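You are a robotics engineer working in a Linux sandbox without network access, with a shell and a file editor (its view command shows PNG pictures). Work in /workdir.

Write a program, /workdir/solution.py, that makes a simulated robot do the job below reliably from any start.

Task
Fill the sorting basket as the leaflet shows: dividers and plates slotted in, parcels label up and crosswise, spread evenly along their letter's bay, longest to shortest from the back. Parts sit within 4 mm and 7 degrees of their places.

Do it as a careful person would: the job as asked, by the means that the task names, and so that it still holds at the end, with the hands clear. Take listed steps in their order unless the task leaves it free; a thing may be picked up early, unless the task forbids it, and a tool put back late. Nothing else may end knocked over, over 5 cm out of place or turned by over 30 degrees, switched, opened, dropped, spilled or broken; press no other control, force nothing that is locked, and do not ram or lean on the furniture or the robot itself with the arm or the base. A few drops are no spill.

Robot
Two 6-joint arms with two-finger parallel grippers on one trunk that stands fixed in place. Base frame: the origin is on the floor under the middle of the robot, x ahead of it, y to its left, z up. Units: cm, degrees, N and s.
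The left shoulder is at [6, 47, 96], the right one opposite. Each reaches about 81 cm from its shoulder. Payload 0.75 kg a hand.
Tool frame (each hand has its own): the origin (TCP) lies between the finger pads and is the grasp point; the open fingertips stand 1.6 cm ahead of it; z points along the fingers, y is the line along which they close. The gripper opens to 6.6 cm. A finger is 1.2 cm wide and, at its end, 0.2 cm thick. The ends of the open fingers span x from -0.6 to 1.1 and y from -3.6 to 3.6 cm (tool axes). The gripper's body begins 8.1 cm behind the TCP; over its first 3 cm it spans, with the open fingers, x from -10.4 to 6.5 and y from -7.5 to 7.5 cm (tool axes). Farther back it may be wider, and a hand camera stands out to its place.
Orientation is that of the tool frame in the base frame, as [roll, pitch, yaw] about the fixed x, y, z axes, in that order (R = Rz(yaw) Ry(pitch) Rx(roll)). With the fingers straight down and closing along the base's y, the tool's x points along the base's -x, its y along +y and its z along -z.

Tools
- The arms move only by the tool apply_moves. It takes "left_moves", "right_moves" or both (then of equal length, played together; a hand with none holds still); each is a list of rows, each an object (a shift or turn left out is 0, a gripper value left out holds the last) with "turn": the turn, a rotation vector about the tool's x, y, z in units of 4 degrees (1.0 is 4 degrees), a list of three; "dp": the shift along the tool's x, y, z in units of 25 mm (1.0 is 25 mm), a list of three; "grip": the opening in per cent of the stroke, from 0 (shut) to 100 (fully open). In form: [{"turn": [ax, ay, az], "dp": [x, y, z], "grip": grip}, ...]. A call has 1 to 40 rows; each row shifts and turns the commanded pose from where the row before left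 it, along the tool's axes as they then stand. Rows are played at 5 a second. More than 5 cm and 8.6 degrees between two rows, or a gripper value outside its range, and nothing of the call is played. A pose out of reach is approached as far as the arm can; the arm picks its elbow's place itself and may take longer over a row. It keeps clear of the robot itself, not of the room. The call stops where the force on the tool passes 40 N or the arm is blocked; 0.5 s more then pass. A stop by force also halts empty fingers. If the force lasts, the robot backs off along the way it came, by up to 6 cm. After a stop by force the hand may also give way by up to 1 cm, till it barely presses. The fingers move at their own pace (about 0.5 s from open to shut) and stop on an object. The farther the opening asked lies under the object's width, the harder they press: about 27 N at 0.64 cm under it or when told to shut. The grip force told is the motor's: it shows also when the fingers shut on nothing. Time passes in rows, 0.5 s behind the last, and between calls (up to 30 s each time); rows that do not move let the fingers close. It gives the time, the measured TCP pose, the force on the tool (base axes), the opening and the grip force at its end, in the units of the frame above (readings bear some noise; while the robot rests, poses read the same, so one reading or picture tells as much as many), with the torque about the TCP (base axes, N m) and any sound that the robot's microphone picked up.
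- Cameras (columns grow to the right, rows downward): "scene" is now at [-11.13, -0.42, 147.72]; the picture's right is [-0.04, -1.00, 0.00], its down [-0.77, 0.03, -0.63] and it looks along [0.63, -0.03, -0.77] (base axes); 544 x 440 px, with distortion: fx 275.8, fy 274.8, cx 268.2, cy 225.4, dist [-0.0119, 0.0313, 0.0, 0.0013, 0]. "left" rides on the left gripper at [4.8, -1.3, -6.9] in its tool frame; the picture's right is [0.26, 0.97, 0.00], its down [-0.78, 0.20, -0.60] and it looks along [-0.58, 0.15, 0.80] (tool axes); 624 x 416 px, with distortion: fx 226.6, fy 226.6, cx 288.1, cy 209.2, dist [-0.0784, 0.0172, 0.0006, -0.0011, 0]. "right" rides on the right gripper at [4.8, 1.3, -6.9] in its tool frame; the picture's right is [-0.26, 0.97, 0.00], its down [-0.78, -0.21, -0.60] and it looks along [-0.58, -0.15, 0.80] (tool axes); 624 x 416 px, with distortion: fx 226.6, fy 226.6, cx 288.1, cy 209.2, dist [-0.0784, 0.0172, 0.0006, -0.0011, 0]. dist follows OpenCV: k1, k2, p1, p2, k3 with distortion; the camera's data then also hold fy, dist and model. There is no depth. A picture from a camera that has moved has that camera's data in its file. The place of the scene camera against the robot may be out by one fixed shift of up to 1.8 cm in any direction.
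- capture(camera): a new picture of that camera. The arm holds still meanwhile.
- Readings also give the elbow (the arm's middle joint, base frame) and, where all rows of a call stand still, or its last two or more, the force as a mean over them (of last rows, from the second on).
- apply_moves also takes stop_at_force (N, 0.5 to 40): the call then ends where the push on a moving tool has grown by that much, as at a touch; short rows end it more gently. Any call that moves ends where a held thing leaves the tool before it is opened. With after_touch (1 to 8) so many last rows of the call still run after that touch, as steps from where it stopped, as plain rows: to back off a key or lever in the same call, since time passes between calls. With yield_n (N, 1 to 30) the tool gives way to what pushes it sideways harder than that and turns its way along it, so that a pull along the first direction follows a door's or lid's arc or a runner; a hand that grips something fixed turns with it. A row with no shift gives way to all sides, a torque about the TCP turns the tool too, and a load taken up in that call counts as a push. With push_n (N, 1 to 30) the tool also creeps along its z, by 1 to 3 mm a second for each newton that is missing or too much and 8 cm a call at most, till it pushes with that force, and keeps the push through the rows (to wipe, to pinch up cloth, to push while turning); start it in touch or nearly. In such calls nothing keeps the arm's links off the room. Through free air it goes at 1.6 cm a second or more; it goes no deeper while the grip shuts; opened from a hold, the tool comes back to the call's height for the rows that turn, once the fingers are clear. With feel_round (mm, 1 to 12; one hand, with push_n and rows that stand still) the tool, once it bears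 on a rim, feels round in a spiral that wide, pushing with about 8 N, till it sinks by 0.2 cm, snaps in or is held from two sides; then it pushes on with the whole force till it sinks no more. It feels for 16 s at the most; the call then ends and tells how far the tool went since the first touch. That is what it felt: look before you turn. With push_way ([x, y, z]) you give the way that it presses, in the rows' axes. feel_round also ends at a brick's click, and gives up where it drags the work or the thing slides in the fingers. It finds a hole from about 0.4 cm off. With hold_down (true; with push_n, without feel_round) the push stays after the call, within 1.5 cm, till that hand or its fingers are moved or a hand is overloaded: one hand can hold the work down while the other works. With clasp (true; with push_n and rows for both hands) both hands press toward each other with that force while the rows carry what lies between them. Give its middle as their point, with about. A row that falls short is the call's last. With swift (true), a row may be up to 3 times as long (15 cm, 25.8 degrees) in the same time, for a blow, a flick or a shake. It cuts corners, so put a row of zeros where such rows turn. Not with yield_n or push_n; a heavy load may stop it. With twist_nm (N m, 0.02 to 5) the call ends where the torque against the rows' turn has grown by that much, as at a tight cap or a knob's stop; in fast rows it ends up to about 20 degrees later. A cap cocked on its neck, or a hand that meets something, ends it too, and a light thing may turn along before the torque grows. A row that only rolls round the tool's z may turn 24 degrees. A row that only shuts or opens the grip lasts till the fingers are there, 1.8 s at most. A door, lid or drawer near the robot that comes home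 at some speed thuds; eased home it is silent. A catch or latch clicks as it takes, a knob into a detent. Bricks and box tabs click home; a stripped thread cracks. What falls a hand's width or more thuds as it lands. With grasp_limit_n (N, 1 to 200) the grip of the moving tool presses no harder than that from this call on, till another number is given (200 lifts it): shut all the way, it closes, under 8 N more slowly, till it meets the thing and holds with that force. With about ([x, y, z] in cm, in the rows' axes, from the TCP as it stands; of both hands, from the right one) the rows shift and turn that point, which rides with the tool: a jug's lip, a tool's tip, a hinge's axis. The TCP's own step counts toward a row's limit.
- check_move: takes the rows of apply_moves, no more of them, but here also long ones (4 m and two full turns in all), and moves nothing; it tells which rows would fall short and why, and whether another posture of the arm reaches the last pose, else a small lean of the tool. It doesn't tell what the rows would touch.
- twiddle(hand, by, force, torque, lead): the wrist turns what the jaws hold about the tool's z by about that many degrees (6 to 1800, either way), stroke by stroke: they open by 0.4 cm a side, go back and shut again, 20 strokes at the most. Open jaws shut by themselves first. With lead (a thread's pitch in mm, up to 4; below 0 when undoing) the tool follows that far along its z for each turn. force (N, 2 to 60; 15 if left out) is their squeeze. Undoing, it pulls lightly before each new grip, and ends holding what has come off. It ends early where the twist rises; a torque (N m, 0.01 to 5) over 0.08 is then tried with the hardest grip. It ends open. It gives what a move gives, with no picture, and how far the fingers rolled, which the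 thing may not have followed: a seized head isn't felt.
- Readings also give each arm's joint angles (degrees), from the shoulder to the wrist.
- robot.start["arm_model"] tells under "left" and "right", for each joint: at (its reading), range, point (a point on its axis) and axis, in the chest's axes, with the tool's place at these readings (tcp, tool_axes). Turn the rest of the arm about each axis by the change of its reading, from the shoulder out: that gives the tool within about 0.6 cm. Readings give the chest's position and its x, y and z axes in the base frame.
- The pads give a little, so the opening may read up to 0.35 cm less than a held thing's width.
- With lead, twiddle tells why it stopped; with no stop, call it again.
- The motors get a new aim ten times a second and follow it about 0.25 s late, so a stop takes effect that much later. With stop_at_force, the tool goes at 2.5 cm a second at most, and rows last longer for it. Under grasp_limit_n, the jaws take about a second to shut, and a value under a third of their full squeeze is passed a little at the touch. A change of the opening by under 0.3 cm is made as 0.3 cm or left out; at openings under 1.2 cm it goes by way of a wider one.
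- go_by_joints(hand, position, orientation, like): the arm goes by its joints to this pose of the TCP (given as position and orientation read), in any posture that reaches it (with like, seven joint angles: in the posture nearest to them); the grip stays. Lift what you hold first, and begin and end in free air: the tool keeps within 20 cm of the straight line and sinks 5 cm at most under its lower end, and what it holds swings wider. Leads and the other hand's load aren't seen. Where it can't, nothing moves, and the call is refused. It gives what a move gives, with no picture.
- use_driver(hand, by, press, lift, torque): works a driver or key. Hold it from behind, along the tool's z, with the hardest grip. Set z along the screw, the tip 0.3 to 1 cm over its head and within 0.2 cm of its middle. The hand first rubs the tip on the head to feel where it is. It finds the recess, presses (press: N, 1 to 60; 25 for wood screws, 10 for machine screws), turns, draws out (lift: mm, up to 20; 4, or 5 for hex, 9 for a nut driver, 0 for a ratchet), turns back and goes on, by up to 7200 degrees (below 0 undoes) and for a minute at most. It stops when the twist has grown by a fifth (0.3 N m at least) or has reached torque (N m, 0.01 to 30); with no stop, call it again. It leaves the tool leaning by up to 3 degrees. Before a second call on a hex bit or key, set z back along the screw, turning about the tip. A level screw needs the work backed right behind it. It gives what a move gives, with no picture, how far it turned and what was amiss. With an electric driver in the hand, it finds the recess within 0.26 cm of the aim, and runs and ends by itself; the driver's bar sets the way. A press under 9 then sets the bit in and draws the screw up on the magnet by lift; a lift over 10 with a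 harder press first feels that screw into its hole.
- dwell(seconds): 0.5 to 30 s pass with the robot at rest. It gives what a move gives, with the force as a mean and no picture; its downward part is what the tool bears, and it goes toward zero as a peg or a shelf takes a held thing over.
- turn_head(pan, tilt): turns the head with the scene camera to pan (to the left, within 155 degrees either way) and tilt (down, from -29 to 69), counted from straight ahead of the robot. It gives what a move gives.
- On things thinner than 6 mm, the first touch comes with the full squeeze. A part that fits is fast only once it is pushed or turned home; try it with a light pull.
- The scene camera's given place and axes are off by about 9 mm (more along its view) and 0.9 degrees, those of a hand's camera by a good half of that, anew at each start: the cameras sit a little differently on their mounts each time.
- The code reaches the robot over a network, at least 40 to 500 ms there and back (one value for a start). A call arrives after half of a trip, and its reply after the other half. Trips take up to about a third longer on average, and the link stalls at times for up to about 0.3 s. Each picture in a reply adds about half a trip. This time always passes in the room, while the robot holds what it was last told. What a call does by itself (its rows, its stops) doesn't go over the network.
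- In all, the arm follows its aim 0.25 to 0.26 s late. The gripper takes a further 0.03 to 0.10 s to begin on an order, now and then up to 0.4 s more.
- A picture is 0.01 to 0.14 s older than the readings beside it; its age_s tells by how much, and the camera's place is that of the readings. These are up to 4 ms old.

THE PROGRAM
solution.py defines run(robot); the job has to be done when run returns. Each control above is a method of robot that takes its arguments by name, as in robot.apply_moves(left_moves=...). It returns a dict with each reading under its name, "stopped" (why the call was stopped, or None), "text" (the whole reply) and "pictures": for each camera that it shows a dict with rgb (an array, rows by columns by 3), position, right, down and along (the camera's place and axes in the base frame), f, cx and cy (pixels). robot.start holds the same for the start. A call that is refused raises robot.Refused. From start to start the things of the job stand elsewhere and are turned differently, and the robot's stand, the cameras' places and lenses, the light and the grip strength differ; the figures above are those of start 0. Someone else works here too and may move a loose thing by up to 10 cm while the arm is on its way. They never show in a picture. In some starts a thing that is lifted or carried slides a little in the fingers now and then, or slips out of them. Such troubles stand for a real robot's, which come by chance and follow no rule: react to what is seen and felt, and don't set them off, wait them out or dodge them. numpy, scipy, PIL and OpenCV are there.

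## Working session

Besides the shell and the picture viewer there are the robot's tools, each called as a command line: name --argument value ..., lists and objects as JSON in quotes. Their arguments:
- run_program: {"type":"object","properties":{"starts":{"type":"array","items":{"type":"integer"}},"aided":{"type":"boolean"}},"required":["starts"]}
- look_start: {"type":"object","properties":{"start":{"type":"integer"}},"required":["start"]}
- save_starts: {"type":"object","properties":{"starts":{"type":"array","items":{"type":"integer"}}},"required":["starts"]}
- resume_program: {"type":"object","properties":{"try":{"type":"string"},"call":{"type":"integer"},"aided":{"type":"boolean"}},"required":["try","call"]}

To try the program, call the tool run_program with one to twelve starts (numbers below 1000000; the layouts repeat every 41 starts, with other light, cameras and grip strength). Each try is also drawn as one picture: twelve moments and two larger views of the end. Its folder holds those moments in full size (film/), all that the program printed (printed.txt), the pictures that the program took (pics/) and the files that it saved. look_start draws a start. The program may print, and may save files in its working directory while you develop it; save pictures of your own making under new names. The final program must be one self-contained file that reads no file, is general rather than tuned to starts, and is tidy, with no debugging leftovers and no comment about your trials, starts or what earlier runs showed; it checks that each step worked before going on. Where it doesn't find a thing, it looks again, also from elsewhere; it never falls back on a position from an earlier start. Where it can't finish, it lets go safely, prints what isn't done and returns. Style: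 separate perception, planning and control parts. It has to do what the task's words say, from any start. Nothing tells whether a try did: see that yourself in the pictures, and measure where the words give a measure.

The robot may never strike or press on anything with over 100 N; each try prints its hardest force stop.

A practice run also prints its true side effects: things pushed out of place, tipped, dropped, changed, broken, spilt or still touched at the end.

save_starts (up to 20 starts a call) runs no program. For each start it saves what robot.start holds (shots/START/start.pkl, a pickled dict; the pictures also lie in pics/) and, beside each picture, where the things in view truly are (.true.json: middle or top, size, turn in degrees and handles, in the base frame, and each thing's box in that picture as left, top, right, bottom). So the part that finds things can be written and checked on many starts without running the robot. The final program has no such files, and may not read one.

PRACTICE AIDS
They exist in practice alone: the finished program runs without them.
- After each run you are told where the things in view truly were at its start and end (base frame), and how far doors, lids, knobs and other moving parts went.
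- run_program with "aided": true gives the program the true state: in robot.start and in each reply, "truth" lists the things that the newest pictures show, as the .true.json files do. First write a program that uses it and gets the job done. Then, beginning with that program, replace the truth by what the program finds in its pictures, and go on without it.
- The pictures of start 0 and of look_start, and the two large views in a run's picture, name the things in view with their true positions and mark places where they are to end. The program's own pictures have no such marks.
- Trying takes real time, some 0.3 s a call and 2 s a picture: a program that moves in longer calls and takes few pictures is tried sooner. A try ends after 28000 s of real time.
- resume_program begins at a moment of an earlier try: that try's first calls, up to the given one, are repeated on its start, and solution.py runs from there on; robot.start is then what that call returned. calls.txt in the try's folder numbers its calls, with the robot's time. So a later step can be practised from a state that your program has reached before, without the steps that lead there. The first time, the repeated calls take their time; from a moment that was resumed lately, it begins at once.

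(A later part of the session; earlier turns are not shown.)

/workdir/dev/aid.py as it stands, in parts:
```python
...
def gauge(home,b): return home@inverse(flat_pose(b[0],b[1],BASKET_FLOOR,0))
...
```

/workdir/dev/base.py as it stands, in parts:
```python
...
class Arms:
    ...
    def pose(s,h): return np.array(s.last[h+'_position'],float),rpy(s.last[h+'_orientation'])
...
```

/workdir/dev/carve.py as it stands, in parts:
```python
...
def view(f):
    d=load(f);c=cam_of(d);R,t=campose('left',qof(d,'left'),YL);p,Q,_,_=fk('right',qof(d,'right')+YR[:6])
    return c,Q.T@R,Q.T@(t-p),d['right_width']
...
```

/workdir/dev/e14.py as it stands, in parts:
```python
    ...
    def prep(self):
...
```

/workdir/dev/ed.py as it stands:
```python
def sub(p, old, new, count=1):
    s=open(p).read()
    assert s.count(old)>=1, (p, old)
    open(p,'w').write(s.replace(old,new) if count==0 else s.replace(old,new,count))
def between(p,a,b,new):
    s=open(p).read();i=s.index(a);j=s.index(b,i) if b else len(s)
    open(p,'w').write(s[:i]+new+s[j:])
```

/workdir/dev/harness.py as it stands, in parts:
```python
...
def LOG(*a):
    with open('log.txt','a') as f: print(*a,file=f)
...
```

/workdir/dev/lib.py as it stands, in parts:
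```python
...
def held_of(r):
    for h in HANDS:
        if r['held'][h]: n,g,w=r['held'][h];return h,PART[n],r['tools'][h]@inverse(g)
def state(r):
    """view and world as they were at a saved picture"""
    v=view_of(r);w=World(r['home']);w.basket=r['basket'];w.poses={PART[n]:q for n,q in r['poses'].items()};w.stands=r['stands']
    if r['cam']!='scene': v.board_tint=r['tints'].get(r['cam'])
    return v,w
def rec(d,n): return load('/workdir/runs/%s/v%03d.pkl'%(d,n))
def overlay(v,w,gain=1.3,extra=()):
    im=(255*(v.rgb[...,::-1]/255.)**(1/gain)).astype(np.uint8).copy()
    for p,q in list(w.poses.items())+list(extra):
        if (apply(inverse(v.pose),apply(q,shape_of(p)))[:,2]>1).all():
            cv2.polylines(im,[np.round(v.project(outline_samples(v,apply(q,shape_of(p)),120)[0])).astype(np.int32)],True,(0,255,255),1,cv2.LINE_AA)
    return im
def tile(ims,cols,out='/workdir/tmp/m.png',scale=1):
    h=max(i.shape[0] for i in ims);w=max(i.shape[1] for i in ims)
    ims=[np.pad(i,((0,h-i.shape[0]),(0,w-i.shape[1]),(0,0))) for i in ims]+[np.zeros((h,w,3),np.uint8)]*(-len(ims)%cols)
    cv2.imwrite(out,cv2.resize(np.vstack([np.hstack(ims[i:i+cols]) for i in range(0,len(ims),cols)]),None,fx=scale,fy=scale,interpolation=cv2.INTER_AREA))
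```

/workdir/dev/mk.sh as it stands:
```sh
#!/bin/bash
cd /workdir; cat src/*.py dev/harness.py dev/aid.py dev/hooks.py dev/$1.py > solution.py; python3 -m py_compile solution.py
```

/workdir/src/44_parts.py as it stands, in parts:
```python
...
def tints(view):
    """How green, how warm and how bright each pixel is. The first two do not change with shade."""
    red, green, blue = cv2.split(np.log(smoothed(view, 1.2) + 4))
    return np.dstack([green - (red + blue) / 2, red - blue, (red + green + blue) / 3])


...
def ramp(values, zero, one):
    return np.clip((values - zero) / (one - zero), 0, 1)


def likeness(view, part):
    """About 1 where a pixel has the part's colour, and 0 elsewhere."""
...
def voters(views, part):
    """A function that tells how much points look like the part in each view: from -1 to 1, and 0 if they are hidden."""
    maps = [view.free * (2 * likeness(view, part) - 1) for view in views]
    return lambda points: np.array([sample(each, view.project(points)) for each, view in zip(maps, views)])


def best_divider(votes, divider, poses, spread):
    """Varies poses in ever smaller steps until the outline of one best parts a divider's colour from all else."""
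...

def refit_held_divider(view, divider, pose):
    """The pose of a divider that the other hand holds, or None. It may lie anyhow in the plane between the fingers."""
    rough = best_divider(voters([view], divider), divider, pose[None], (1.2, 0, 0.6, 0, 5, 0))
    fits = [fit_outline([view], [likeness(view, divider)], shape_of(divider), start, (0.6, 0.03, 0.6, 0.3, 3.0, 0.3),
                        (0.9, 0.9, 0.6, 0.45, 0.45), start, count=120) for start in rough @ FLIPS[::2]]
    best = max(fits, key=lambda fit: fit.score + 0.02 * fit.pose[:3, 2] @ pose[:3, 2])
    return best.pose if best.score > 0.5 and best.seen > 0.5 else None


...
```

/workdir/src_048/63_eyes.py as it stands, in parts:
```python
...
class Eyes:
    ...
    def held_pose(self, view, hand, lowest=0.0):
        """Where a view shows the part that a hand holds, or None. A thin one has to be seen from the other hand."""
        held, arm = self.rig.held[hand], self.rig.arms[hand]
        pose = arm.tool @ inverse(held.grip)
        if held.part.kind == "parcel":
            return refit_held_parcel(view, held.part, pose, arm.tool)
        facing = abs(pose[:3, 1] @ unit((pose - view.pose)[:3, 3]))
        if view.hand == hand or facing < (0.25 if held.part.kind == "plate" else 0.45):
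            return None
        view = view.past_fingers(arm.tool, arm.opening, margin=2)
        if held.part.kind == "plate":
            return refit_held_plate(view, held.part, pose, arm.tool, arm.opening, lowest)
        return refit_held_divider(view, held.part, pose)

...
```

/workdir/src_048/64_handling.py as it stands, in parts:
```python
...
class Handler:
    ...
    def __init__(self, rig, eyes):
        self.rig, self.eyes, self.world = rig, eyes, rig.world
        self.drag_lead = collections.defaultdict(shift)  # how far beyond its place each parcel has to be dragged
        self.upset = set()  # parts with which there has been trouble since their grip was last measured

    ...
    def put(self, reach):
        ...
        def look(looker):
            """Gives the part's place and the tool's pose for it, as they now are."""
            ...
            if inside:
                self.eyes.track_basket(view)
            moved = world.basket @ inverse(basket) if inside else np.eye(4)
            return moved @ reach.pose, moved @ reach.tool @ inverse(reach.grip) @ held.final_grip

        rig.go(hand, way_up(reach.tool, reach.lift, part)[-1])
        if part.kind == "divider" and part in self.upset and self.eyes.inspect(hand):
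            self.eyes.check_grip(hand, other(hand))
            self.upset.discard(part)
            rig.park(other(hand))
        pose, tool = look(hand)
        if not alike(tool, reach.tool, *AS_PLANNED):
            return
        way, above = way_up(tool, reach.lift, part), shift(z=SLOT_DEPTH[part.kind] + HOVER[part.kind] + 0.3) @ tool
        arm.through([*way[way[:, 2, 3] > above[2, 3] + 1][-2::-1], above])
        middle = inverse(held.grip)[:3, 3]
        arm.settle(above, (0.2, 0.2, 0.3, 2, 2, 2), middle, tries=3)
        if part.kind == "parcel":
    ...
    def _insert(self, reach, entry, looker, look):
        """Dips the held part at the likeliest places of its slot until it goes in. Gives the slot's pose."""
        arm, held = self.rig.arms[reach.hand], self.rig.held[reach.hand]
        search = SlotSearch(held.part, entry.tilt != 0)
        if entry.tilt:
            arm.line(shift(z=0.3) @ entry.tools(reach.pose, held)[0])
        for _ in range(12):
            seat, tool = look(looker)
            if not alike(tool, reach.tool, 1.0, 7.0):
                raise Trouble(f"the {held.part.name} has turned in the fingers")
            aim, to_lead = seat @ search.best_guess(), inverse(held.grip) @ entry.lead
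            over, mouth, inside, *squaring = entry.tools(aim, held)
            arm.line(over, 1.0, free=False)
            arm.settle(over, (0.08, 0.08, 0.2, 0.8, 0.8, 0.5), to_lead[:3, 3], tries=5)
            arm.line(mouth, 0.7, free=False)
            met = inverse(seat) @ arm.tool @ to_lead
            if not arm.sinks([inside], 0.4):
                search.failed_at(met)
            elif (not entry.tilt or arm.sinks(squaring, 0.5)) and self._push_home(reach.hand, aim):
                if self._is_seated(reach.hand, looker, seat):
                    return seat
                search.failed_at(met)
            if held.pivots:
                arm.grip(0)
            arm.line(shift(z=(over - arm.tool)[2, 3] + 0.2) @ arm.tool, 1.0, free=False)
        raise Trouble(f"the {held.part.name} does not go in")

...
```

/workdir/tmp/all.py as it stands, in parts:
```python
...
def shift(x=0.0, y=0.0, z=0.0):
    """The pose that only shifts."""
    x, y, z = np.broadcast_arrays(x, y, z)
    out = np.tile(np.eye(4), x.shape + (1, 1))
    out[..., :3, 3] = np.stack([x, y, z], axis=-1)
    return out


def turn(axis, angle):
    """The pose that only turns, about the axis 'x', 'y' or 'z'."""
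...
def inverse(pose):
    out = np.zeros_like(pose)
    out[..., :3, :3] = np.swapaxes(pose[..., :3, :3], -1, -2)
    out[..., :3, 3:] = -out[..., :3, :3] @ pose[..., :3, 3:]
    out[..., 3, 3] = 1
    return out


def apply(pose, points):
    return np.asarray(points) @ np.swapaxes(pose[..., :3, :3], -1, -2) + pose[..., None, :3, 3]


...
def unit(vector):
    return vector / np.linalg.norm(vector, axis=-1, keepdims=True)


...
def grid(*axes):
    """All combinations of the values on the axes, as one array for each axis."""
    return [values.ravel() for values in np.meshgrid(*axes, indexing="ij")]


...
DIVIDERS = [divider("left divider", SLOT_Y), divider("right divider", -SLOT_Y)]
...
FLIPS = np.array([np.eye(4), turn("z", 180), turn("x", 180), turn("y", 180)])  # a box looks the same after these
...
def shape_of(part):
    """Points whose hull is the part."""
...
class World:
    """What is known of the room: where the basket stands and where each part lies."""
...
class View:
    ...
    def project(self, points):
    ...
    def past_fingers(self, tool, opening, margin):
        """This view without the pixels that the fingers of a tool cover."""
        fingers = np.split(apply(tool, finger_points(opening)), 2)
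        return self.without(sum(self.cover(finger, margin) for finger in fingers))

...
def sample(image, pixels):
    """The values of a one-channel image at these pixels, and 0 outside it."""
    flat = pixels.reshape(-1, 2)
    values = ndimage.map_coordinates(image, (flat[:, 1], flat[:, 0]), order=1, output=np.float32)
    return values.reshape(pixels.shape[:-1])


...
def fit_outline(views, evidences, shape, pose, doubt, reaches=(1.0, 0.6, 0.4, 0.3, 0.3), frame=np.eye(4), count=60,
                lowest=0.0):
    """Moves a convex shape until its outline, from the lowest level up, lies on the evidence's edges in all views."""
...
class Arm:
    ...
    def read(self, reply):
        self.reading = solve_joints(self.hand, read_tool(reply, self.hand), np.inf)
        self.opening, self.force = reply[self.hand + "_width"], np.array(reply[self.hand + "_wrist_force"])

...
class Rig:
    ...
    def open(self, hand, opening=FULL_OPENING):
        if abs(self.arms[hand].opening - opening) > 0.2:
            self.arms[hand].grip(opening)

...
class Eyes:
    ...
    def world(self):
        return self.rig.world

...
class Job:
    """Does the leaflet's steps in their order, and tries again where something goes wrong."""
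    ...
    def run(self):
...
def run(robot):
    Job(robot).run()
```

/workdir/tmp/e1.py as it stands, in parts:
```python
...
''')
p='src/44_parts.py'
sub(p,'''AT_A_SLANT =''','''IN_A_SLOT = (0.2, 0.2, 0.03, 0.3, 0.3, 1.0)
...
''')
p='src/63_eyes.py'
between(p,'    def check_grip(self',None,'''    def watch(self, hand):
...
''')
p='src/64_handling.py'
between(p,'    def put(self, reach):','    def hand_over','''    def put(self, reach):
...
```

```bash
cd /workdir && python3 - <<'E'
import sys;sys.path.insert(0,'dev')
from ed import *
p='src/44_parts.py'
sub(p,'def refit_held_divider(view, divider, pose):','def refit_held_divider(view, divider, pose, tool):')
sub(p,'''    rough = best_divider(voters([view], divider), divider, pose[None], (1.2, 0, 0.6, 0, 5, 0))
''','''    along, swing = grid(range(-10, 11, 2), range(-45, 46, 15))
    starts = tool @ turn("y", swing) @ inverse(tool) @ pose @ shift(along)
    rough = best_divider(voters([view], divider), divider, starts, (1.0, 0, 0.6, 0, 4, 0))
''')
sub('src/63_eyes.py','refit_held_divider(view, held.part, pose)','refit_held_divider(view, held.part, pose, arm.tool)')
E
cat > tmp/hd2.py <<'E'
from lib import *
ims=[]
for d in sorted(glob.glob('runs/04[578]_start*')):
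    L=[l for l in open(d+'/log.txt') if ' offer ' in l];G=None
    for l in L:
        n=int(l.split()[0][1:]);r=rec(d[5:],n)
        if 'divider' not in r['tag']: continue
        v,w=state(r);h,p,q=held_of(r);tool=r['tools'][h]
        b=np.round((w.home[:2,3]-[1.2,1])/5)*5+[1.2,1];G=gauge(w.home,b)
        T=[t for t in r['truth'] if 'divider' in t['name']];t=max(T,key=lambda t:t['centre'][2]);tc=apply(G,[t['centre']])[0]
        facing=abs(q[:3,1]@unit((q-v.pose)[:3,3]));t0=time.time()
        f=refit_held_divider(v.past_fingers(tool,r['opening'][h],margin=2),p,q,tool)
        print(d[5:],n,'facing %.2f'%facing,'before',tc-q[:3,3],'true tilt',t['tilt'],'->',None if f is None else (tc-f[:3,3],'%.0f'%np.degrees(np.arccos(np.clip(f[2,2],-1,1)))),'%.1fs'%(time.time()-t0))
        if f is None or np.linalg.norm(tc-f[:3,3])>.6: ims.append(overlay(v,World(w.home),extra=[(p,q if f is None else f)]));ims.append(np.uint8(255*np.dstack([likeness(v,p)*v.free]*3)))
if ims: tile(ims[:12],4,scale=.6)
E
PYTHONPATH=dev:$PYTHONPATH python3 tmp/hd2.py
```

```text
045_start21 37 facing 0.79 before [-0.34  0.04 -1.08] true tilt 1 -> (array([-0.09,  0.04, -0.  ]), '1') 0.3s
045_start21 44 facing 0.79 before [-0.09  0.08 -0.55] true tilt 1 -> (array([-0.1 ,  0.07, -0.03]), '0') 0.3s
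045_start21 51 facing 0.79 before [-0.26  0.11  1.38] true tilt 1 -> (array([-0.07,  0.11, -0.01]), '1') 0.3s
045_start21 58 facing 0.79 before [-0.39  0.08 -0.06] true tilt 0 -> (array([ 0.01,  0.07, -0.05]), '1') 0.3s
045_start21 65 facing 0.80 before [-0.45  0.   -0.05] true tilt 1 -> (array([ 0.01, -0.  , -0.03]), '1') 0.3s
045_start21 72 facing 0.79 before [-0.41  0.1   0.07] true tilt 1 -> (array([-0.04,  0.09,  0.  ]), '1') 0.3s
045_start3 55 facing 0.79 before [-0.23 -0.13 -0.68] true tilt 2 -> (array([ 0.12, -0.13, -0.06]), '1') 0.3s
045_start3 62 facing 0.78 before [-0.   -0.04 -0.19] true tilt 1 -> (array([ 0.13, -0.04, -0.03]), '1') 0.3s
045_start3 69 facing 0.78 before [-0.   -0.1   0.01] true tilt 0 -> (array([ 0.14, -0.1 , -0.08]), '0') 0.3s
045_start3 76 facing 0.79 before [-0.5  -0.03 -0.07] true tilt 0 -> (array([ 0.03, -0.04,  0.01]), '0') 0.3s
045_start3 84 facing 0.79 before [ 0.2  -0.16 -0.29] true tilt 180 -> (array([ 0.17, -0.17, -0.03]), '179') 0.3s
045_start3 91 facing 0.79 before [ 0.63 -0.16 -0.2 ] true tilt 179 -> (array([ 0.21, -0.15, -0.13]), '179') 0.3s
045_start3 94 facing 0.05 before [ 0.1  -0.02 -0.15] true tilt 75 -> None 0.3s
045_start9 44 facing 0.05 before [ 0.16 -0.19 -0.37] true tilt 30 -> (array([-5.78, -7.32,  2.42]), '32') 0.3s
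045_start9 56 facing 0.79 before [-0.56 -0.22 -0.27] true tilt 179 -> (array([ 0.1 , -0.23, -0.24]), '180') 0.3s
045_start9 63 facing 0.78 before [-1.23 -0.19 -0.68] true tilt 178 -> None 0.3s
045_start9 71 facing 0.79 before [-0.35 -0.33 -0.78] true tilt 2 -> (array([-0.07, -0.33, -0.21]), '2') 0.3s
045_start9 86 facing 0.78 before [-1.55 -0.22 -1.09] true tilt 3 -> (array([-0.11, -0.23, -0.19]), '3') 0.3s
045_start9 93 facing 0.79 before [-0.35 -0.15 -0.15] true tilt 0 -> (array([-0.07, -0.15, -0.08]), '0') 0.3s
045_start9 100 facing 0.78 before [-0.12  0.03 -0.01] true tilt 0 -> (array([-0.09,  0.02,  0.  ]), '0') 0.3s
047_start84 44 facing 0.07 before [ 0.3  -0.75 -1.64] true tilt 29 -> None 0.2s
047_start84 56 facing 0.10 before [ 0.05 -0.87 -0.22] true tilt 115 -> None 0.3s
047_start84 57 facing 0.80 before [ 0.93 -0.11 -0.48] true tilt 2 -> None 0.3s
047_start87 53 facing 0.79 before [-0.15  0.05 -0.1 ] true tilt 0 -> None 0.3s
047_start88 62 facing 0.10 before [-0.11 -0.04  0.21] true tilt 139 -> None 0.3s
047_start88 63 facing 0.79 before [-0.03 -0.07 -0.39] true tilt 1 -> None 0.3s
047_start89 53 facing 0.78 before [-0.04 -0.02 -0.06] true tilt 0 -> (array([ 0.05, -0.02,  0.03]), '1') 0.3s
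047_start90 53 facing 0.79 before [ 0.02  0.07 -0.04] true tilt 0 -> (array([-0.09,  0.07,  0.08]), '1') 0.2s
047_start93 53 facing 0.79 before [ 0.05  0.03 -0.22] true tilt 1 -> (array([ 0.09,  0.03, -0.  ]), '1') 0.3s
048_start84 44 facing 0.08 before [-0.06  0.23 -0.  ] true tilt 29 -> (array([ 0.38, -0.02, -0.87]), '151') 0.2s
048_start94 46 facing 0.79 before [-5.98 -0.07  3.75] true tilt 33 -> None 0.3s
048_start94 62 facing 0.79 before [-6.09 -0.07  3.97] true tilt 33 -> None 0.3s
048_start94 78 facing 0.79 before [-6.08 -0.12  4.06] true tilt 33 -> None 0.3s
048_start94 94 facing 0.79 before [-6.21 -0.14  4.15] true tilt 33 -> None 0.3s
048_start94 118 facing 0.80 before [-10.99  -0.19   0.03] true tilt 1 -> None 0.3s
```

View /workdir/tmp/m.png

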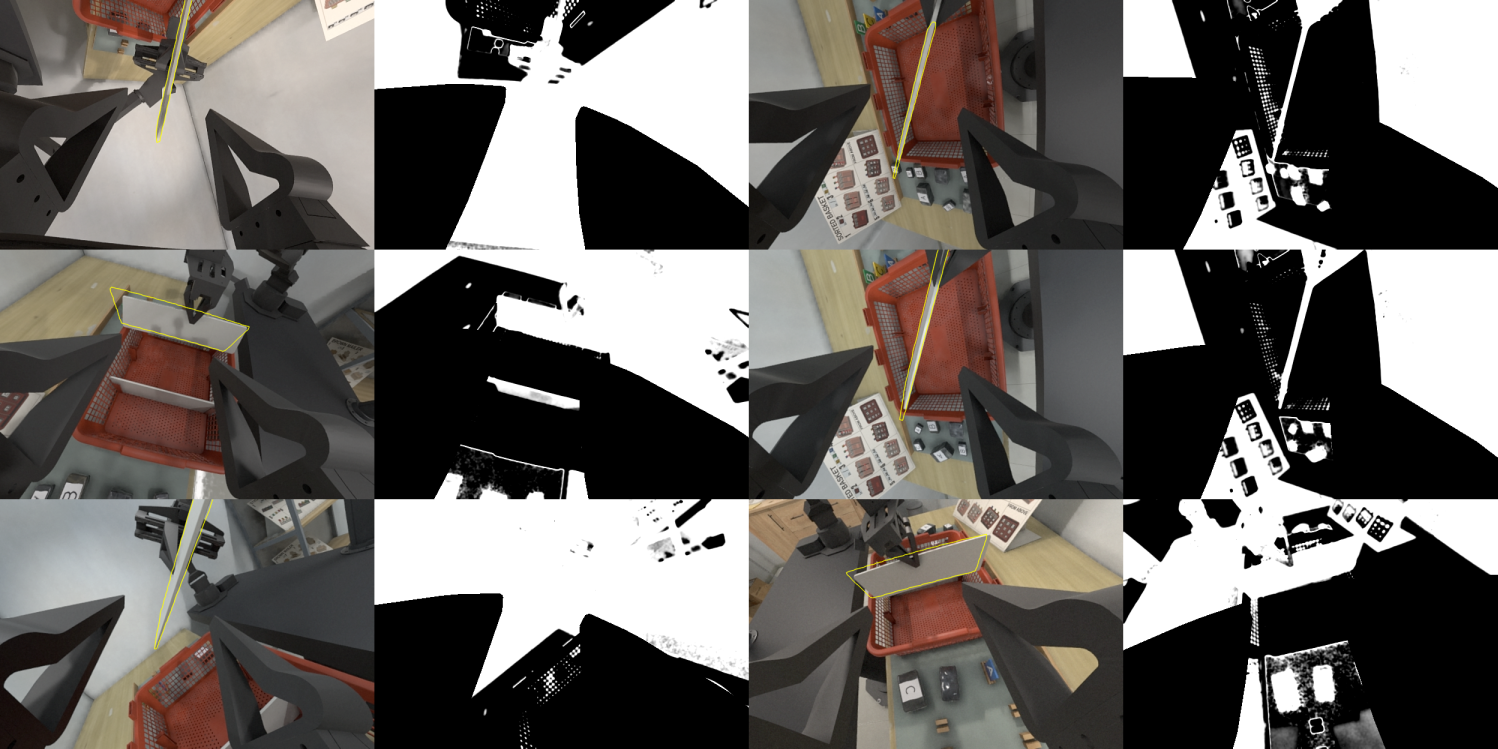

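```bash
cd /workdir && grep -n "voters(" src/*.py; sed -n '/^def fit_outline/,/^def /p' src/40_views.py
```

```text
src/44_parts.py:185:def voters(views, part):
src/44_parts.py:210:    votes = voters(views, divider)(edges).reshape(len(views), len(steps), 3, -1).max(axis=2)
src/44_parts.py:216:    votes, span = voters(zone.views, divider), np.arange(-zone.radius, zone.radius + 0.1, 2.0)
src/44_parts.py:225:    votes, span = voters(zone.views, plate), np.arange(-zone.radius, zone.radius, 0.4)
src/44_parts.py:385:    rough = best_divider(voters([view], divider), divider, starts, (1.0, 0, 0.6, 0, 4, 0))
def fit_outline(views, evidences, shape, pose, doubt, reaches=(1.0, 0.6, 0.4, 0.3, 0.3), frame=np.eye(4), count=60,
                lowest=0.0):
    """Moves a convex shape until its outline, from the lowest level up, lies on the evidence's edges in all views."""
    def misfit(poses, reach):
        gaps, weights = [], []
        for view, evidence in zip(views, evidences):
            found = find_edges(view, evidence, apply(poses[0], shape), reach, count)
            here, normals, edges, contrast = (each[found[0][:, 2] > lowest] for each in found)
            size = np.linalg.norm(here - view.pose[:3, 3], axis=1) / view.focal[0]
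            gap = ((edges - view.project(apply(poses @ inverse(poses[0]), here))) * normals).sum(axis=-1) * size
            gaps.append(gap / (0.4 * reach))
            weights.append(contrast * (0.2 * reach) ** 2 / (0.12 ** 2 + size ** 2))
        return np.hstack(gaps), np.concatenate(weights)

    pose, gaps, weights = refine(misfit, pose, doubt, frame, reaches)
    whole = sum((outline_samples(view, apply(pose, shape), count)[0][:, 2] > lowest).sum() for view in views)
    on_edge = (weights > 0) * np.exp(-(gaps * 0.4 * reaches[-1] / 0.2) ** 2)
    return Fit(pose, on_edge.mean() if len(gaps) else 0.0, len(gaps) / max(whole, 1))
```

```bash
cd /workdir && python3 - <<'E'
import sys;sys.path.insert(0,'dev')
from ed import *
p='src/44_parts.py'
sub(p,'def voters(views, part):','def voters(views, part, mask=1.0):')
sub(p,'(2 * likeness(view, part) - 1)','(2 * mask * likeness(view, part) - 1)')
between(p,'    along, swing = grid(range(-10, 11, 2)','    best = max(fits, key=lambda fit: fit.score + 0.02','''    bright, by_fingers = tints(view)[..., 2], apply(tool, np.column_stack(grid((-3, -2, 2, 3), (0,), range(4))))
    as_bright = ramp(bright - np.percentile(sample(bright, view.project(by_fingers)), 70), -0.65, -0.25)
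    along, swing = grid(range(-10, 11, 2), range(-45, 46, 15))
    starts = tool @ turn("y", swing) @ inverse(tool) @ pose @ shift(along)
    rough = best_divider(voters([view], divider, as_bright), divider, starts, (1.0, 0, 0.6, 0, 4, 0))
    evidence, doubt = as_bright * likeness(view, divider), (0.6, 0.03, 0.6, 0.3, 3.0, 0.3)
    fits = [fit_outline([view], [evidence], shape_of(divider), start, doubt, (0.9, 0.9, 0.6, 0.45, 0.45), start, 120)
            for start in rough @ FLIPS[::2]]
''')
s=open('tmp/hd2.py').read().replace(";t0=time.time()\n",";t0=time.time()\n        if facing<.45: continue\n").replace("'facing %.2f'%facing,","").replace(",'%.1fs'%(time.time()-t0)","")
open('tmp/hd2.py','w').write(s)
E
PYTHONPATH=dev:$PYTHONPATH python3 tmp/hd2.py
```

```text
045_start21 37 before [-0.34  0.04 -1.08] true tilt 1 -> (array([-0.05,  0.04, -0.05]), '1')
045_start21 44 before [-0.09  0.08 -0.55] true tilt 1 -> (array([-0.05,  0.08, -0.05]), '0')
045_start21 51 before [-0.26  0.11  1.38] true tilt 1 -> (array([0.01, 0.1 , 0.01]), '1')
045_start21 58 before [-0.39  0.08 -0.06] true tilt 0 -> (array([ 0.05,  0.07, -0.08]), '1')
045_start21 65 before [-0.45  0.   -0.05] true tilt 1 -> (array([ 0.03,  0.  , -0.05]), '1')
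045_start21 72 before [-0.41  0.1   0.07] true tilt 1 -> (array([-0.03,  0.1 , -0.04]), '1')
045_start3 55 before [-0.23 -0.13 -0.68] true tilt 2 -> (array([ 0.14, -0.13, -0.13]), '2')
045_start3 62 before [-0.   -0.04 -0.19] true tilt 1 -> (array([ 0.15, -0.04, -0.08]), '1')
045_start3 69 before [-0.   -0.1   0.01] true tilt 0 -> (array([ 0.12, -0.1 , -0.16]), '0')
045_start3 76 before [-0.5  -0.03 -0.07] true tilt 0 -> (array([ 0.07, -0.04, -0.04]), '0')
045_start3 84 before [ 0.2  -0.16 -0.29] true tilt 180 -> (array([ 0.14, -0.16, -0.13]), '179')
045_start3 91 before [ 0.63 -0.16 -0.2 ] true tilt 179 -> (array([ 0.14, -0.14, -0.16]), '179')
045_start9 56 before [-0.56 -0.22 -0.27] true tilt 179 -> (array([ 0.06, -0.22, -0.21]), '180')
045_start9 63 before [-1.23 -0.19 -0.68] true tilt 178 -> (array([-0.16, -0.19, -0.21]), '178')
045_start9 71 before [-0.35 -0.33 -0.78] true tilt 2 -> (array([-0.1 , -0.32, -0.28]), '2')
045_start9 86 before [-1.55 -0.22 -1.09] true tilt 3 -> (array([-0.12, -0.22, -0.18]), '3')
045_start9 93 before [-0.35 -0.15 -0.15] true tilt 0 -> (array([-0.04, -0.15, -0.16]), '0')
045_start9 100 before [-0.12  0.03 -0.01] true tilt 0 -> (array([-0.07,  0.02, -0.08]), '0')
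047_start84 57 before [ 0.93 -0.11 -0.48] true tilt 2 -> (array([ 0.09, -0.12, -0.  ]), '2')
047_start87 53 before [-0.15  0.05 -0.1 ] true tilt 0 -> (array([-0.04,  0.05, -0.04]), '0')
047_start88 63 before [-0.03 -0.07 -0.39] true tilt 1 -> (array([ 0.05, -0.07, -0.11]), '0')
047_start89 53 before [-0.04 -0.02 -0.06] true tilt 0 -> (array([ 0.05, -0.01, -0.06]), '0')
047_start90 53 before [ 0.02  0.07 -0.04] true tilt 0 -> (array([-0.02,  0.07,  0.02]), '1')
047_start93 53 before [ 0.05  0.03 -0.22] true tilt 1 -> (array([ 0.07,  0.03, -0.03]), '1')
048_start94 46 before [-5.98 -0.07  3.75] true tilt 33 -> (array([ 0.1 , -0.01,  0.04]), '33')
048_start94 62 before [-6.09 -0.07  3.97] true tilt 33 -> (array([-0.05, -0.01,  0.07]), '33')
048_start94 78 before [-6.08 -0.12  4.06] true tilt 33 -> (array([ 0.03, -0.02,  0.03]), '33')
048_start94 94 before [-6.21 -0.14  4.15] true tilt 33 -> (array([-0.02, -0.02,  0.08]), '33')
048_start94 118 before [-10.99  -0.19   0.03] true tilt 1 -> (array([-0.05, -0.06, -0.06]), '1')
```

```bash
cd /workdir && python3 - <<'E'
import sys;sys.path.insert(0,'dev')
from ed import *
p='src/64_handling.py'
sub(p,'  # parts with which there has been trouble since their grip was last measured','  # parts with which there has been trouble, and whose grip is therefore in doubt')
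sub(p,'            self.upset.discard(part)\n','')
sub(p,'''        for _ in range(12):
            seat, tool = look(looker)''','''        for _ in range(3 if held.part.kind == "divider" and held.part not in self.upset else 12):
            seat, tool = look(looker)''')
E
cat > dev/e23.py <<'E'

def seed_of(S): return int(abs(S.start['left_position'][0])*1000+abs(S.start['right_position'][1])*77)
def experiment(J,S):
    rng=np.random.default_rng(seed_of(S)+5);prep=Job.prepare
    def prepare(s):
        prep(s);p=DIVIDERS[int(rng.integers(2))];dx=rng.choice([-1,1])*rng.uniform(1.5,6.5)
        LOG('SPOILED',p.name,dx);s.world.poses[p]=shift(dx)@s.world.poses[p]
    Job.prepare=prepare
    J.run()
E
dev/mk.sh e23; rm -rf src_049; cp -r src src_049
```

```text
(no output)
```

run_program --starts '[94,96,98,99,101,109]' --aided true

```text
start 94: the program ran to its end; ended at 2483 s after 1355 calls; force stops 0; side effects: none; picture: runs/049_start94/film.png
truly, at the start (base frame, cm): basket divider middle [40.0, -45.0, 79.7], turned -90.0 degrees; basket divider middle [40.0, -50.2, 79.7], turned -90.0 degrees; blue letter plate middle [45.0, -36.5, 78.5], turned -90.0 degrees; green letter plate middle [54.0, -36.5, 78.5], turned -90.0 degrees; yellow letter plate middle [49.5, -36.5, 78.5], turned -90.0 degrees; thick parcel middle [44.0, 28.5, 77.8], turned -84.0 degrees; flat parcel middle [35.5, -37.0, 76.7], turned -98.0 degrees; roll parcel middle [34.3, 24.7, 77.0], turned -177.0 degrees; tiny parcel middle [53.0, 17.0, 76.7], turned -100.0 degrees; long parcel middle [26.5, 28.5, 77.3], turned -95.0 degrees; short parcel middle [44.2, 17.8, 77.1], turned -86.0 degrees; slim parcel middle [35.0, 31.2, 76.8], turned 53.0 degrees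; wide parcel middle [26.5, -37.0, 77.1], turned -83.0 degrees; square parcel middle [35.3, 18.5, 77.4], turned -94.0 degrees; stubby parcel middle [55.4, 25.9, 77.2], turned -164.0 degrees; leaflet middle [72.0, 24.9, 88.3], turned -88.0 degrees
truly, at the end (base frame, cm): basket divider middle [41.2, -3.5, 80.1], turned -89.0 degrees; basket divider middle [41.5, -14.7, 80.1], turned -89.0 degrees; blue letter plate middle [56.2, 2.3, 89.8], turned -89.0 degrees; green letter plate middle [56.3, -8.9, 89.8], turned -89.0 degrees; yellow letter plate middle [56.4, -20.1, 89.8], turned -89.0 degrees; thick parcel middle [49.7, 2.3, 78.2], turned -90.0 degrees; flat parcel middle [42.7, 2.2, 77.1], turned -89.0 degrees; roll parcel middle [36.7, 1.9, 77.4], turned -89.0 degrees; tiny parcel middle [31.6, 1.9, 77.1], turned -91.0 degrees; long parcel middle [49.2, -9.0, 77.7], turned -91.0 degrees; short parcel middle [41.2, -8.9, 77.5], turned -89.0 degrees; slim parcel middle [33.2, -9.0, 77.2], turned -90.0 degrees; wide parcel middle [49.5, -20.0, 77.5], turned -86.0 degrees; square parcel middle [41.3, -20.2, 77.8], turned -88.0 degrees; stubby parcel middle [33.2, -20.3, 77.6], turned -89.0 degrees
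trouble: the left divider does not go in
trouble: the plate A does not go in
trouble: the plate A does not go in
trouble: the plate A does not go in
trouble: the plate A does not go in
trouble: the plate A does not go in
The basket is filled as the leaflet shows.

start 96: the program ran to its end; ended at 1381 s after 747 calls; force stops 0; side effects: none; picture: runs/049_start96/film.png
truly, at the start (base frame, cm): basket divider middle [50.0, -35.0, 79.7], turned -90.0 degrees; basket divider middle [50.0, -40.2, 79.7], turned -90.0 degrees; blue letter plate middle [55.0, -26.5, 78.5], turned -90.0 degrees; green letter plate middle [64.0, -26.5, 78.5], turned -90.0 degrees; yellow letter plate middle [59.5, -26.5, 78.5], turned -90.0 degrees; thick parcel middle [54.0, 38.5, 77.8], turned -84.0 degrees; flat parcel middle [45.5, -27.0, 76.7], turned -98.0 degrees; roll parcel middle [36.5, 27.5, 77.0], turned -78.0 degrees; tiny parcel middle [63.0, 27.0, 76.7], turned -100.0 degrees; long parcel middle [36.5, 38.5, 77.3], turned -95.0 degrees; short parcel middle [54.2, 27.8, 77.1], turned -86.0 degrees; slim parcel middle [45.2, 39.5, 76.8], turned -104.0 degrees; wide parcel middle [36.5, -27.0, 77.1], turned -83.0 degrees; square parcel middle [45.3, 28.5, 77.4], turned -94.0 degrees; stubby parcel middle [65.6, 35.5, 77.2], turned 95.0 degrees; sorting basket middle [51.2, 1.0, 82.2], turned -90.0 degrees
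truly, at the end (base frame, cm): basket divider middle [51.2, 6.5, 80.1], turned -90.0 degrees; basket divider middle [51.4, -4.6, 80.1], turned -90.0 degrees; blue letter plate middle [66.3, 12.2, 89.9], turned -90.0 degrees; green letter plate middle [66.3, 1.0, 89.9], turned -90.0 degrees; yellow letter plate middle [66.3, -10.2, 89.9], turned -90.0 degrees; thick parcel middle [59.9, 12.2, 78.2], turned -88.0 degrees; flat parcel middle [52.8, 12.2, 77.1], turned -90.0 degrees; roll parcel middle [46.9, 11.9, 77.4], turned -90.0 degrees; tiny parcel middle [41.6, 12.1, 77.1], turned -90.0 degrees; long parcel middle [59.2, 1.1, 77.7], turned -91.0 degrees; short parcel middle [51.2, 1.0, 77.5], turned -90.0 degrees; slim parcel middle [43.1, 0.9, 77.2], turned -90.0 degrees; wide parcel middle [59.3, -10.2, 77.5], turned -90.0 degrees; square parcel middle [51.1, -10.2, 77.8], turned -89.0 degrees; stubby parcel middle [43.1, -10.2, 77.6], turned -90.0 degrees
truly, parts that move: right drawer of the table slides from 0 (shut) to 310 (open) mm: 0 at the start, 0 to 0 on the way, 0 at the end; left drawer of the table slides from 0 (shut) to 310 (open) mm: 0 at the start, 0 to 0 on the way, 0 at the end
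The basket is filled as the leaflet shows.

start 98: the program ran to its end; ended at 1988 s after 1075 calls; force stops 0; side effects: none; picture: runs/049_start98/film.png
truly, at the start (base frame, cm): basket divider middle [55.0, -45.0, 79.7], turned -90.0 degrees; basket divider middle [55.0, -50.2, 79.7], turned -90.0 degrees; blue letter plate middle [60.0, -36.5, 78.5], turned -90.0 degrees; green letter plate middle [69.0, -36.5, 78.5], turned -90.0 degrees; yellow letter plate middle [64.5, -36.5, 78.5], turned -90.0 degrees; thick parcel middle [59.0, 28.5, 77.8], turned -84.0 degrees; flat parcel middle [50.5, -37.0, 76.7], turned -98.0 degrees; roll parcel middle [41.5, 17.5, 77.0], turned -78.0 degrees; tiny parcel middle [68.0, 17.0, 76.7], turned -100.0 degrees; long parcel middle [41.5, 28.5, 77.3], turned -95.0 degrees; short parcel middle [59.2, 17.8, 77.1], turned -86.0 degrees; slim parcel middle [51.6, 29.2, 76.8], turned 166.0 degrees; wide parcel middle [37.7, -38.7, 77.1], turned -87.0 degrees; square parcel middle [50.3, 18.5, 77.4], turned -94.0 degrees; stubby parcel middle [69.5, 25.6, 77.2], turned 43.0 degrees
truly, at the end (base frame, cm): basket divider middle [56.6, -3.4, 80.1], turned -90.0 degrees; basket divider middle [56.5, -14.6, 80.1], turned -90.0 degrees; blue letter plate middle [71.4, 2.1, 89.8], turned -90.0 degrees; green letter plate middle [71.4, -9.1, 89.8], turned -90.0 degrees; yellow letter plate middle [71.3, -20.3, 89.8], turned -90.0 degrees; thick parcel middle [65.0, 2.1, 78.2], turned -90.0 degrees; flat parcel middle [58.1, 2.3, 77.1], turned -90.0 degrees; roll parcel middle [52.1, 2.1, 77.4], turned -91.0 degrees; tiny parcel middle [47.1, 2.4, 77.1], turned -93.0 degrees; long parcel middle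 [64.4, -9.1, 77.7], turned -90.0 degrees; short parcel middle [56.5, -9.1, 77.5], turned -90.0 degrees; slim parcel middle [48.6, -9.0, 77.2], turned -89.0 degrees; wide parcel middle [64.5, -20.3, 77.5], turned -91.0 degrees; square parcel middle [56.3, -20.0, 77.8], turned -90.0 degrees; stubby parcel middle [48.5, -20.1, 77.6], turned -90.0 degrees
truly, parts that move: right drawer of the table slides from 0 (shut) to 310 (open) mm: 0 at the start, 0 to 0 on the way, 0 at the end; left drawer of the table slides from 0 (shut) to 310 (open) mm: 0 at the start, 0 to 0 on the way, 0 at the end
The basket is filled as the leaflet shows.

start 99: the program ran to its end; ended at 1649 s after 759 calls; force stops 0; side effects: none; picture: runs/049_start99/film.png
truly, at the start (base frame, cm): basket divider middle [45.0, -40.0, 79.7], turned -90.0 degrees; basket divider middle [45.0, -45.2, 79.7], turned -90.0 degrees; blue letter plate middle [50.0, -31.5, 78.5], turned -90.0 degrees; green letter plate middle [59.0, -31.5, 78.5], turned -90.0 degrees; yellow letter plate middle [54.5, -31.5, 78.5], turned -90.0 degrees; thick parcel middle [49.0, 33.5, 77.8], turned -84.0 degrees; flat parcel middle [40.5, -32.0, 76.7], turned -98.0 degrees; roll parcel middle [31.5, 22.5, 77.0], turned -78.0 degrees; tiny parcel middle [55.6, 21.8, 76.7], turned -155.0 degrees; long parcel middle [31.5, 33.5, 77.3], turned -95.0 degrees; short parcel middle [49.2, 22.8, 77.1], turned -86.0 degrees; slim parcel middle [41.0, 31.6, 76.8], turned -170.0 degrees; wide parcel middle [31.5, -32.0, 77.1], turned -83.0 degrees; square parcel middle [40.3, 23.5, 77.4], turned -94.0 degrees; stubby parcel middle [58.2, 34.0, 77.2], turned -75.0 degrees
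truly, at the end (base frame, cm): basket divider middle [46.5, 1.6, 80.1], turned -90.0 degrees; basket divider middle [46.4, -9.6, 80.1], turned -90.0 degrees; blue letter plate middle [61.3, 7.2, 89.8], turned -90.0 degrees; green letter plate middle [61.3, -4.0, 89.8], turned -90.0 degrees; yellow letter plate middle [61.4, -15.2, 89.8], turned -90.0 degrees; thick parcel middle [54.8, 7.2, 78.2], turned -87.0 degrees; flat parcel middle [47.9, 7.1, 77.1], turned -88.0 degrees; roll parcel middle [41.8, 7.0, 77.4], turned -89.0 degrees; tiny parcel middle [36.8, 7.0, 77.1], turned -90.0 degrees; long parcel middle [54.3, -4.0, 77.7], turned -89.0 degrees; short parcel middle [46.2, -4.0, 77.5], turned -90.0 degrees; slim parcel middle [38.5, -4.2, 77.2], turned -90.0 degrees; wide parcel middle [54.3, -15.1, 77.5], turned -90.0 degrees; square parcel middle [46.1, -15.4, 77.8], turned -89.0 degrees; stubby parcel middle [38.3, -15.1, 77.6], turned -91.0 degrees
truly, parts that move: right drawer of the table slides from 0 (shut) to 310 (open) mm: 0 at the start, 0 to 0 on the way, 0 at the end; left drawer of the table slides from 0 (shut) to 310 (open) mm: 0 at the start, 0 to 0 on the way, 0 at the end
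trouble: the left divider does not go in
trouble: a move was stopped: stopped in row 9 (left hand): the held thing left the tool; the commanded pose is now the measured one
The basket is filled as the leaflet shows.

start 101: the program ran to its end; ended at 1997 s after 885 calls; force stops 0; side effects: none; picture: runs/049_start101/film.png
truly, at the start (base frame, cm): basket divider middle [50.0, -40.0, 79.7], turned -90.0 degrees; basket divider middle [50.0, -45.2, 79.7], turned -90.0 degrees; blue letter plate middle [55.0, -31.5, 78.5], turned -90.0 degrees; green letter plate middle [64.0, -31.5, 78.5], turned -90.0 degrees; yellow letter plate middle [59.5, -31.5, 78.5], turned -90.0 degrees; thick parcel middle [54.0, 33.5, 77.8], turned -84.0 degrees; flat parcel middle [45.5, -32.0, 76.7], turned -98.0 degrees; roll parcel middle [36.5, 22.5, 77.0], turned -78.0 degrees; tiny parcel middle [63.0, 22.0, 76.7], turned -100.0 degrees; long parcel middle [36.5, 33.5, 77.3], turned -95.0 degrees; short parcel middle [52.7, 23.1, 77.1], turned -68.0 degrees; slim parcel middle [45.2, 34.5, 76.8], turned -104.0 degrees; wide parcel middle [36.5, -32.0, 77.1], turned -83.0 degrees; square parcel middle [45.3, 23.5, 77.4], turned -94.0 degrees; stubby parcel middle [63.2, 34.0, 77.2], turned -75.0 degrees; sorting basket middle [51.2, -4.0, 82.2], turned -90.0 degrees
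truly, at the end (base frame, cm): basket divider middle [50.9, 1.5, 80.1], turned -90.0 degrees; basket divider middle [51.1, -9.7, 80.1], turned -90.0 degrees; blue letter plate middle [66.2, 7.2, 89.8], turned -90.0 degrees; green letter plate middle [66.3, -4.1, 89.8], turned -90.0 degrees; yellow letter plate middle [66.2, -15.2, 89.8], turned -90.0 degrees; thick parcel middle [59.9, 7.2, 78.2], turned -89.0 degrees; flat parcel middle [53.0, 7.2, 77.1], turned -90.0 degrees; roll parcel middle [46.7, 7.1, 77.4], turned -91.0 degrees; tiny parcel middle [41.6, 7.1, 77.1], turned -90.0 degrees; long parcel middle [59.1, -4.1, 77.7], turned -90.0 degrees; short parcel middle [51.0, -4.0, 77.5], turned -91.0 degrees; slim parcel middle [43.1, -4.0, 77.2], turned -90.0 degrees; wide parcel middle [59.0, -15.3, 77.5], turned -90.0 degrees; square parcel middle [51.1, -15.3, 77.8], turned -90.0 degrees; stubby parcel middle [43.1, -15.4, 77.6], turned -89.0 degrees
truly, parts that move: right drawer of the table slides from 0 (shut) to 310 (open) mm: 0 at the start, 0 to 0 on the way, 0 at the end; left drawer of the table slides from 0 (shut) to 310 (open) mm: 0 at the start, 0 to 0 on the way, 0 at the end
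trouble: the left divider does not go in
trouble: the fingers missed the flat parcel
trouble: no place to set the stubby parcel down
trouble: no place to set the stubby parcel down
trouble: no place to set the stubby parcel down
trouble: no place to set the stubby parcel down
trouble: no place to set the stubby parcel down
trouble: no place to set the stubby parcel down
trouble: no place to set the stubby parcel down
trouble: no place to set the stubby parcel down
The basket is filled as the leaflet shows.

start 109: the program ran to its end; ended at 1590 s after 708 calls; force stops 0; side effects: none; picture: runs/049_start109/film.png
truly, at the start (base frame, cm): basket divider middle [40.0, -50.0, 79.7], turned -90.0 degrees; basket divider middle [40.0, -55.2, 79.7], turned -90.0 degrees; blue letter plate middle [45.0, -41.5, 78.5], turned -90.0 degrees; green letter plate middle [54.0, -41.5, 78.5], turned -90.0 degrees; yellow letter plate middle [49.5, -41.5, 78.5], turned -90.0 degrees; thick parcel middle [43.5, 24.4, 77.8], turned 50.0 degrees; flat parcel middle [35.5, -42.0, 76.7], turned -98.0 degrees; roll parcel middle [26.5, 12.5, 77.0], turned -78.0 degrees; tiny parcel middle [53.0, 12.0, 76.7], turned -100.0 degrees; long parcel middle [26.5, 23.5, 77.3], turned -95.0 degrees; short parcel middle [46.7, 12.8, 77.1], turned -73.0 degrees; slim parcel middle [34.4, 21.9, 76.8], turned -7.0 degrees; wide parcel middle [26.5, -42.0, 77.1], turned -83.0 degrees; square parcel middle [35.3, 13.5, 77.4], turned -94.0 degrees; stubby parcel middle [53.2, 24.0, 77.2], turned -75.0 degrees; sorting basket middle [41.2, -14.0, 82.2], turned -90.0 degrees
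truly, at the end (base frame, cm): basket divider middle [41.4, -8.5, 80.1], turned -90.0 degrees; basket divider middle [41.3, -19.7, 80.1], turned -90.0 degrees; blue letter plate middle [56.2, -2.9, 89.8], turned -90.0 degrees; green letter plate middle [56.3, -14.1, 89.8], turned -90.0 degrees; yellow letter plate middle [56.3, -25.3, 89.8], turned -90.0 degrees; thick parcel middle [50.0, -2.9, 78.2], turned -88.0 degrees; flat parcel middle [43.0, -3.0, 77.1], turned -89.0 degrees; roll parcel middle [36.9, -2.9, 77.4], turned -90.0 degrees; tiny parcel middle [31.7, -2.9, 77.1], turned -90.0 degrees; long parcel middle [49.2, -14.2, 77.7], turned -89.0 degrees; short parcel middle [41.1, -14.0, 77.5], turned -90.0 degrees; slim parcel middle [33.3, -13.9, 77.2], turned -92.0 degrees; wide parcel middle [49.3, -25.2, 77.5], turned -89.0 degrees; square parcel middle [41.1, -25.2, 77.8], turned -89.0 degrees; stubby parcel middle [33.1, -25.2, 77.6], turned -90.0 degrees; sorting basket middle [41.2, -14.1, 82.2], turned -90.0 degrees
The basket is filled as the leaflet shows.
```

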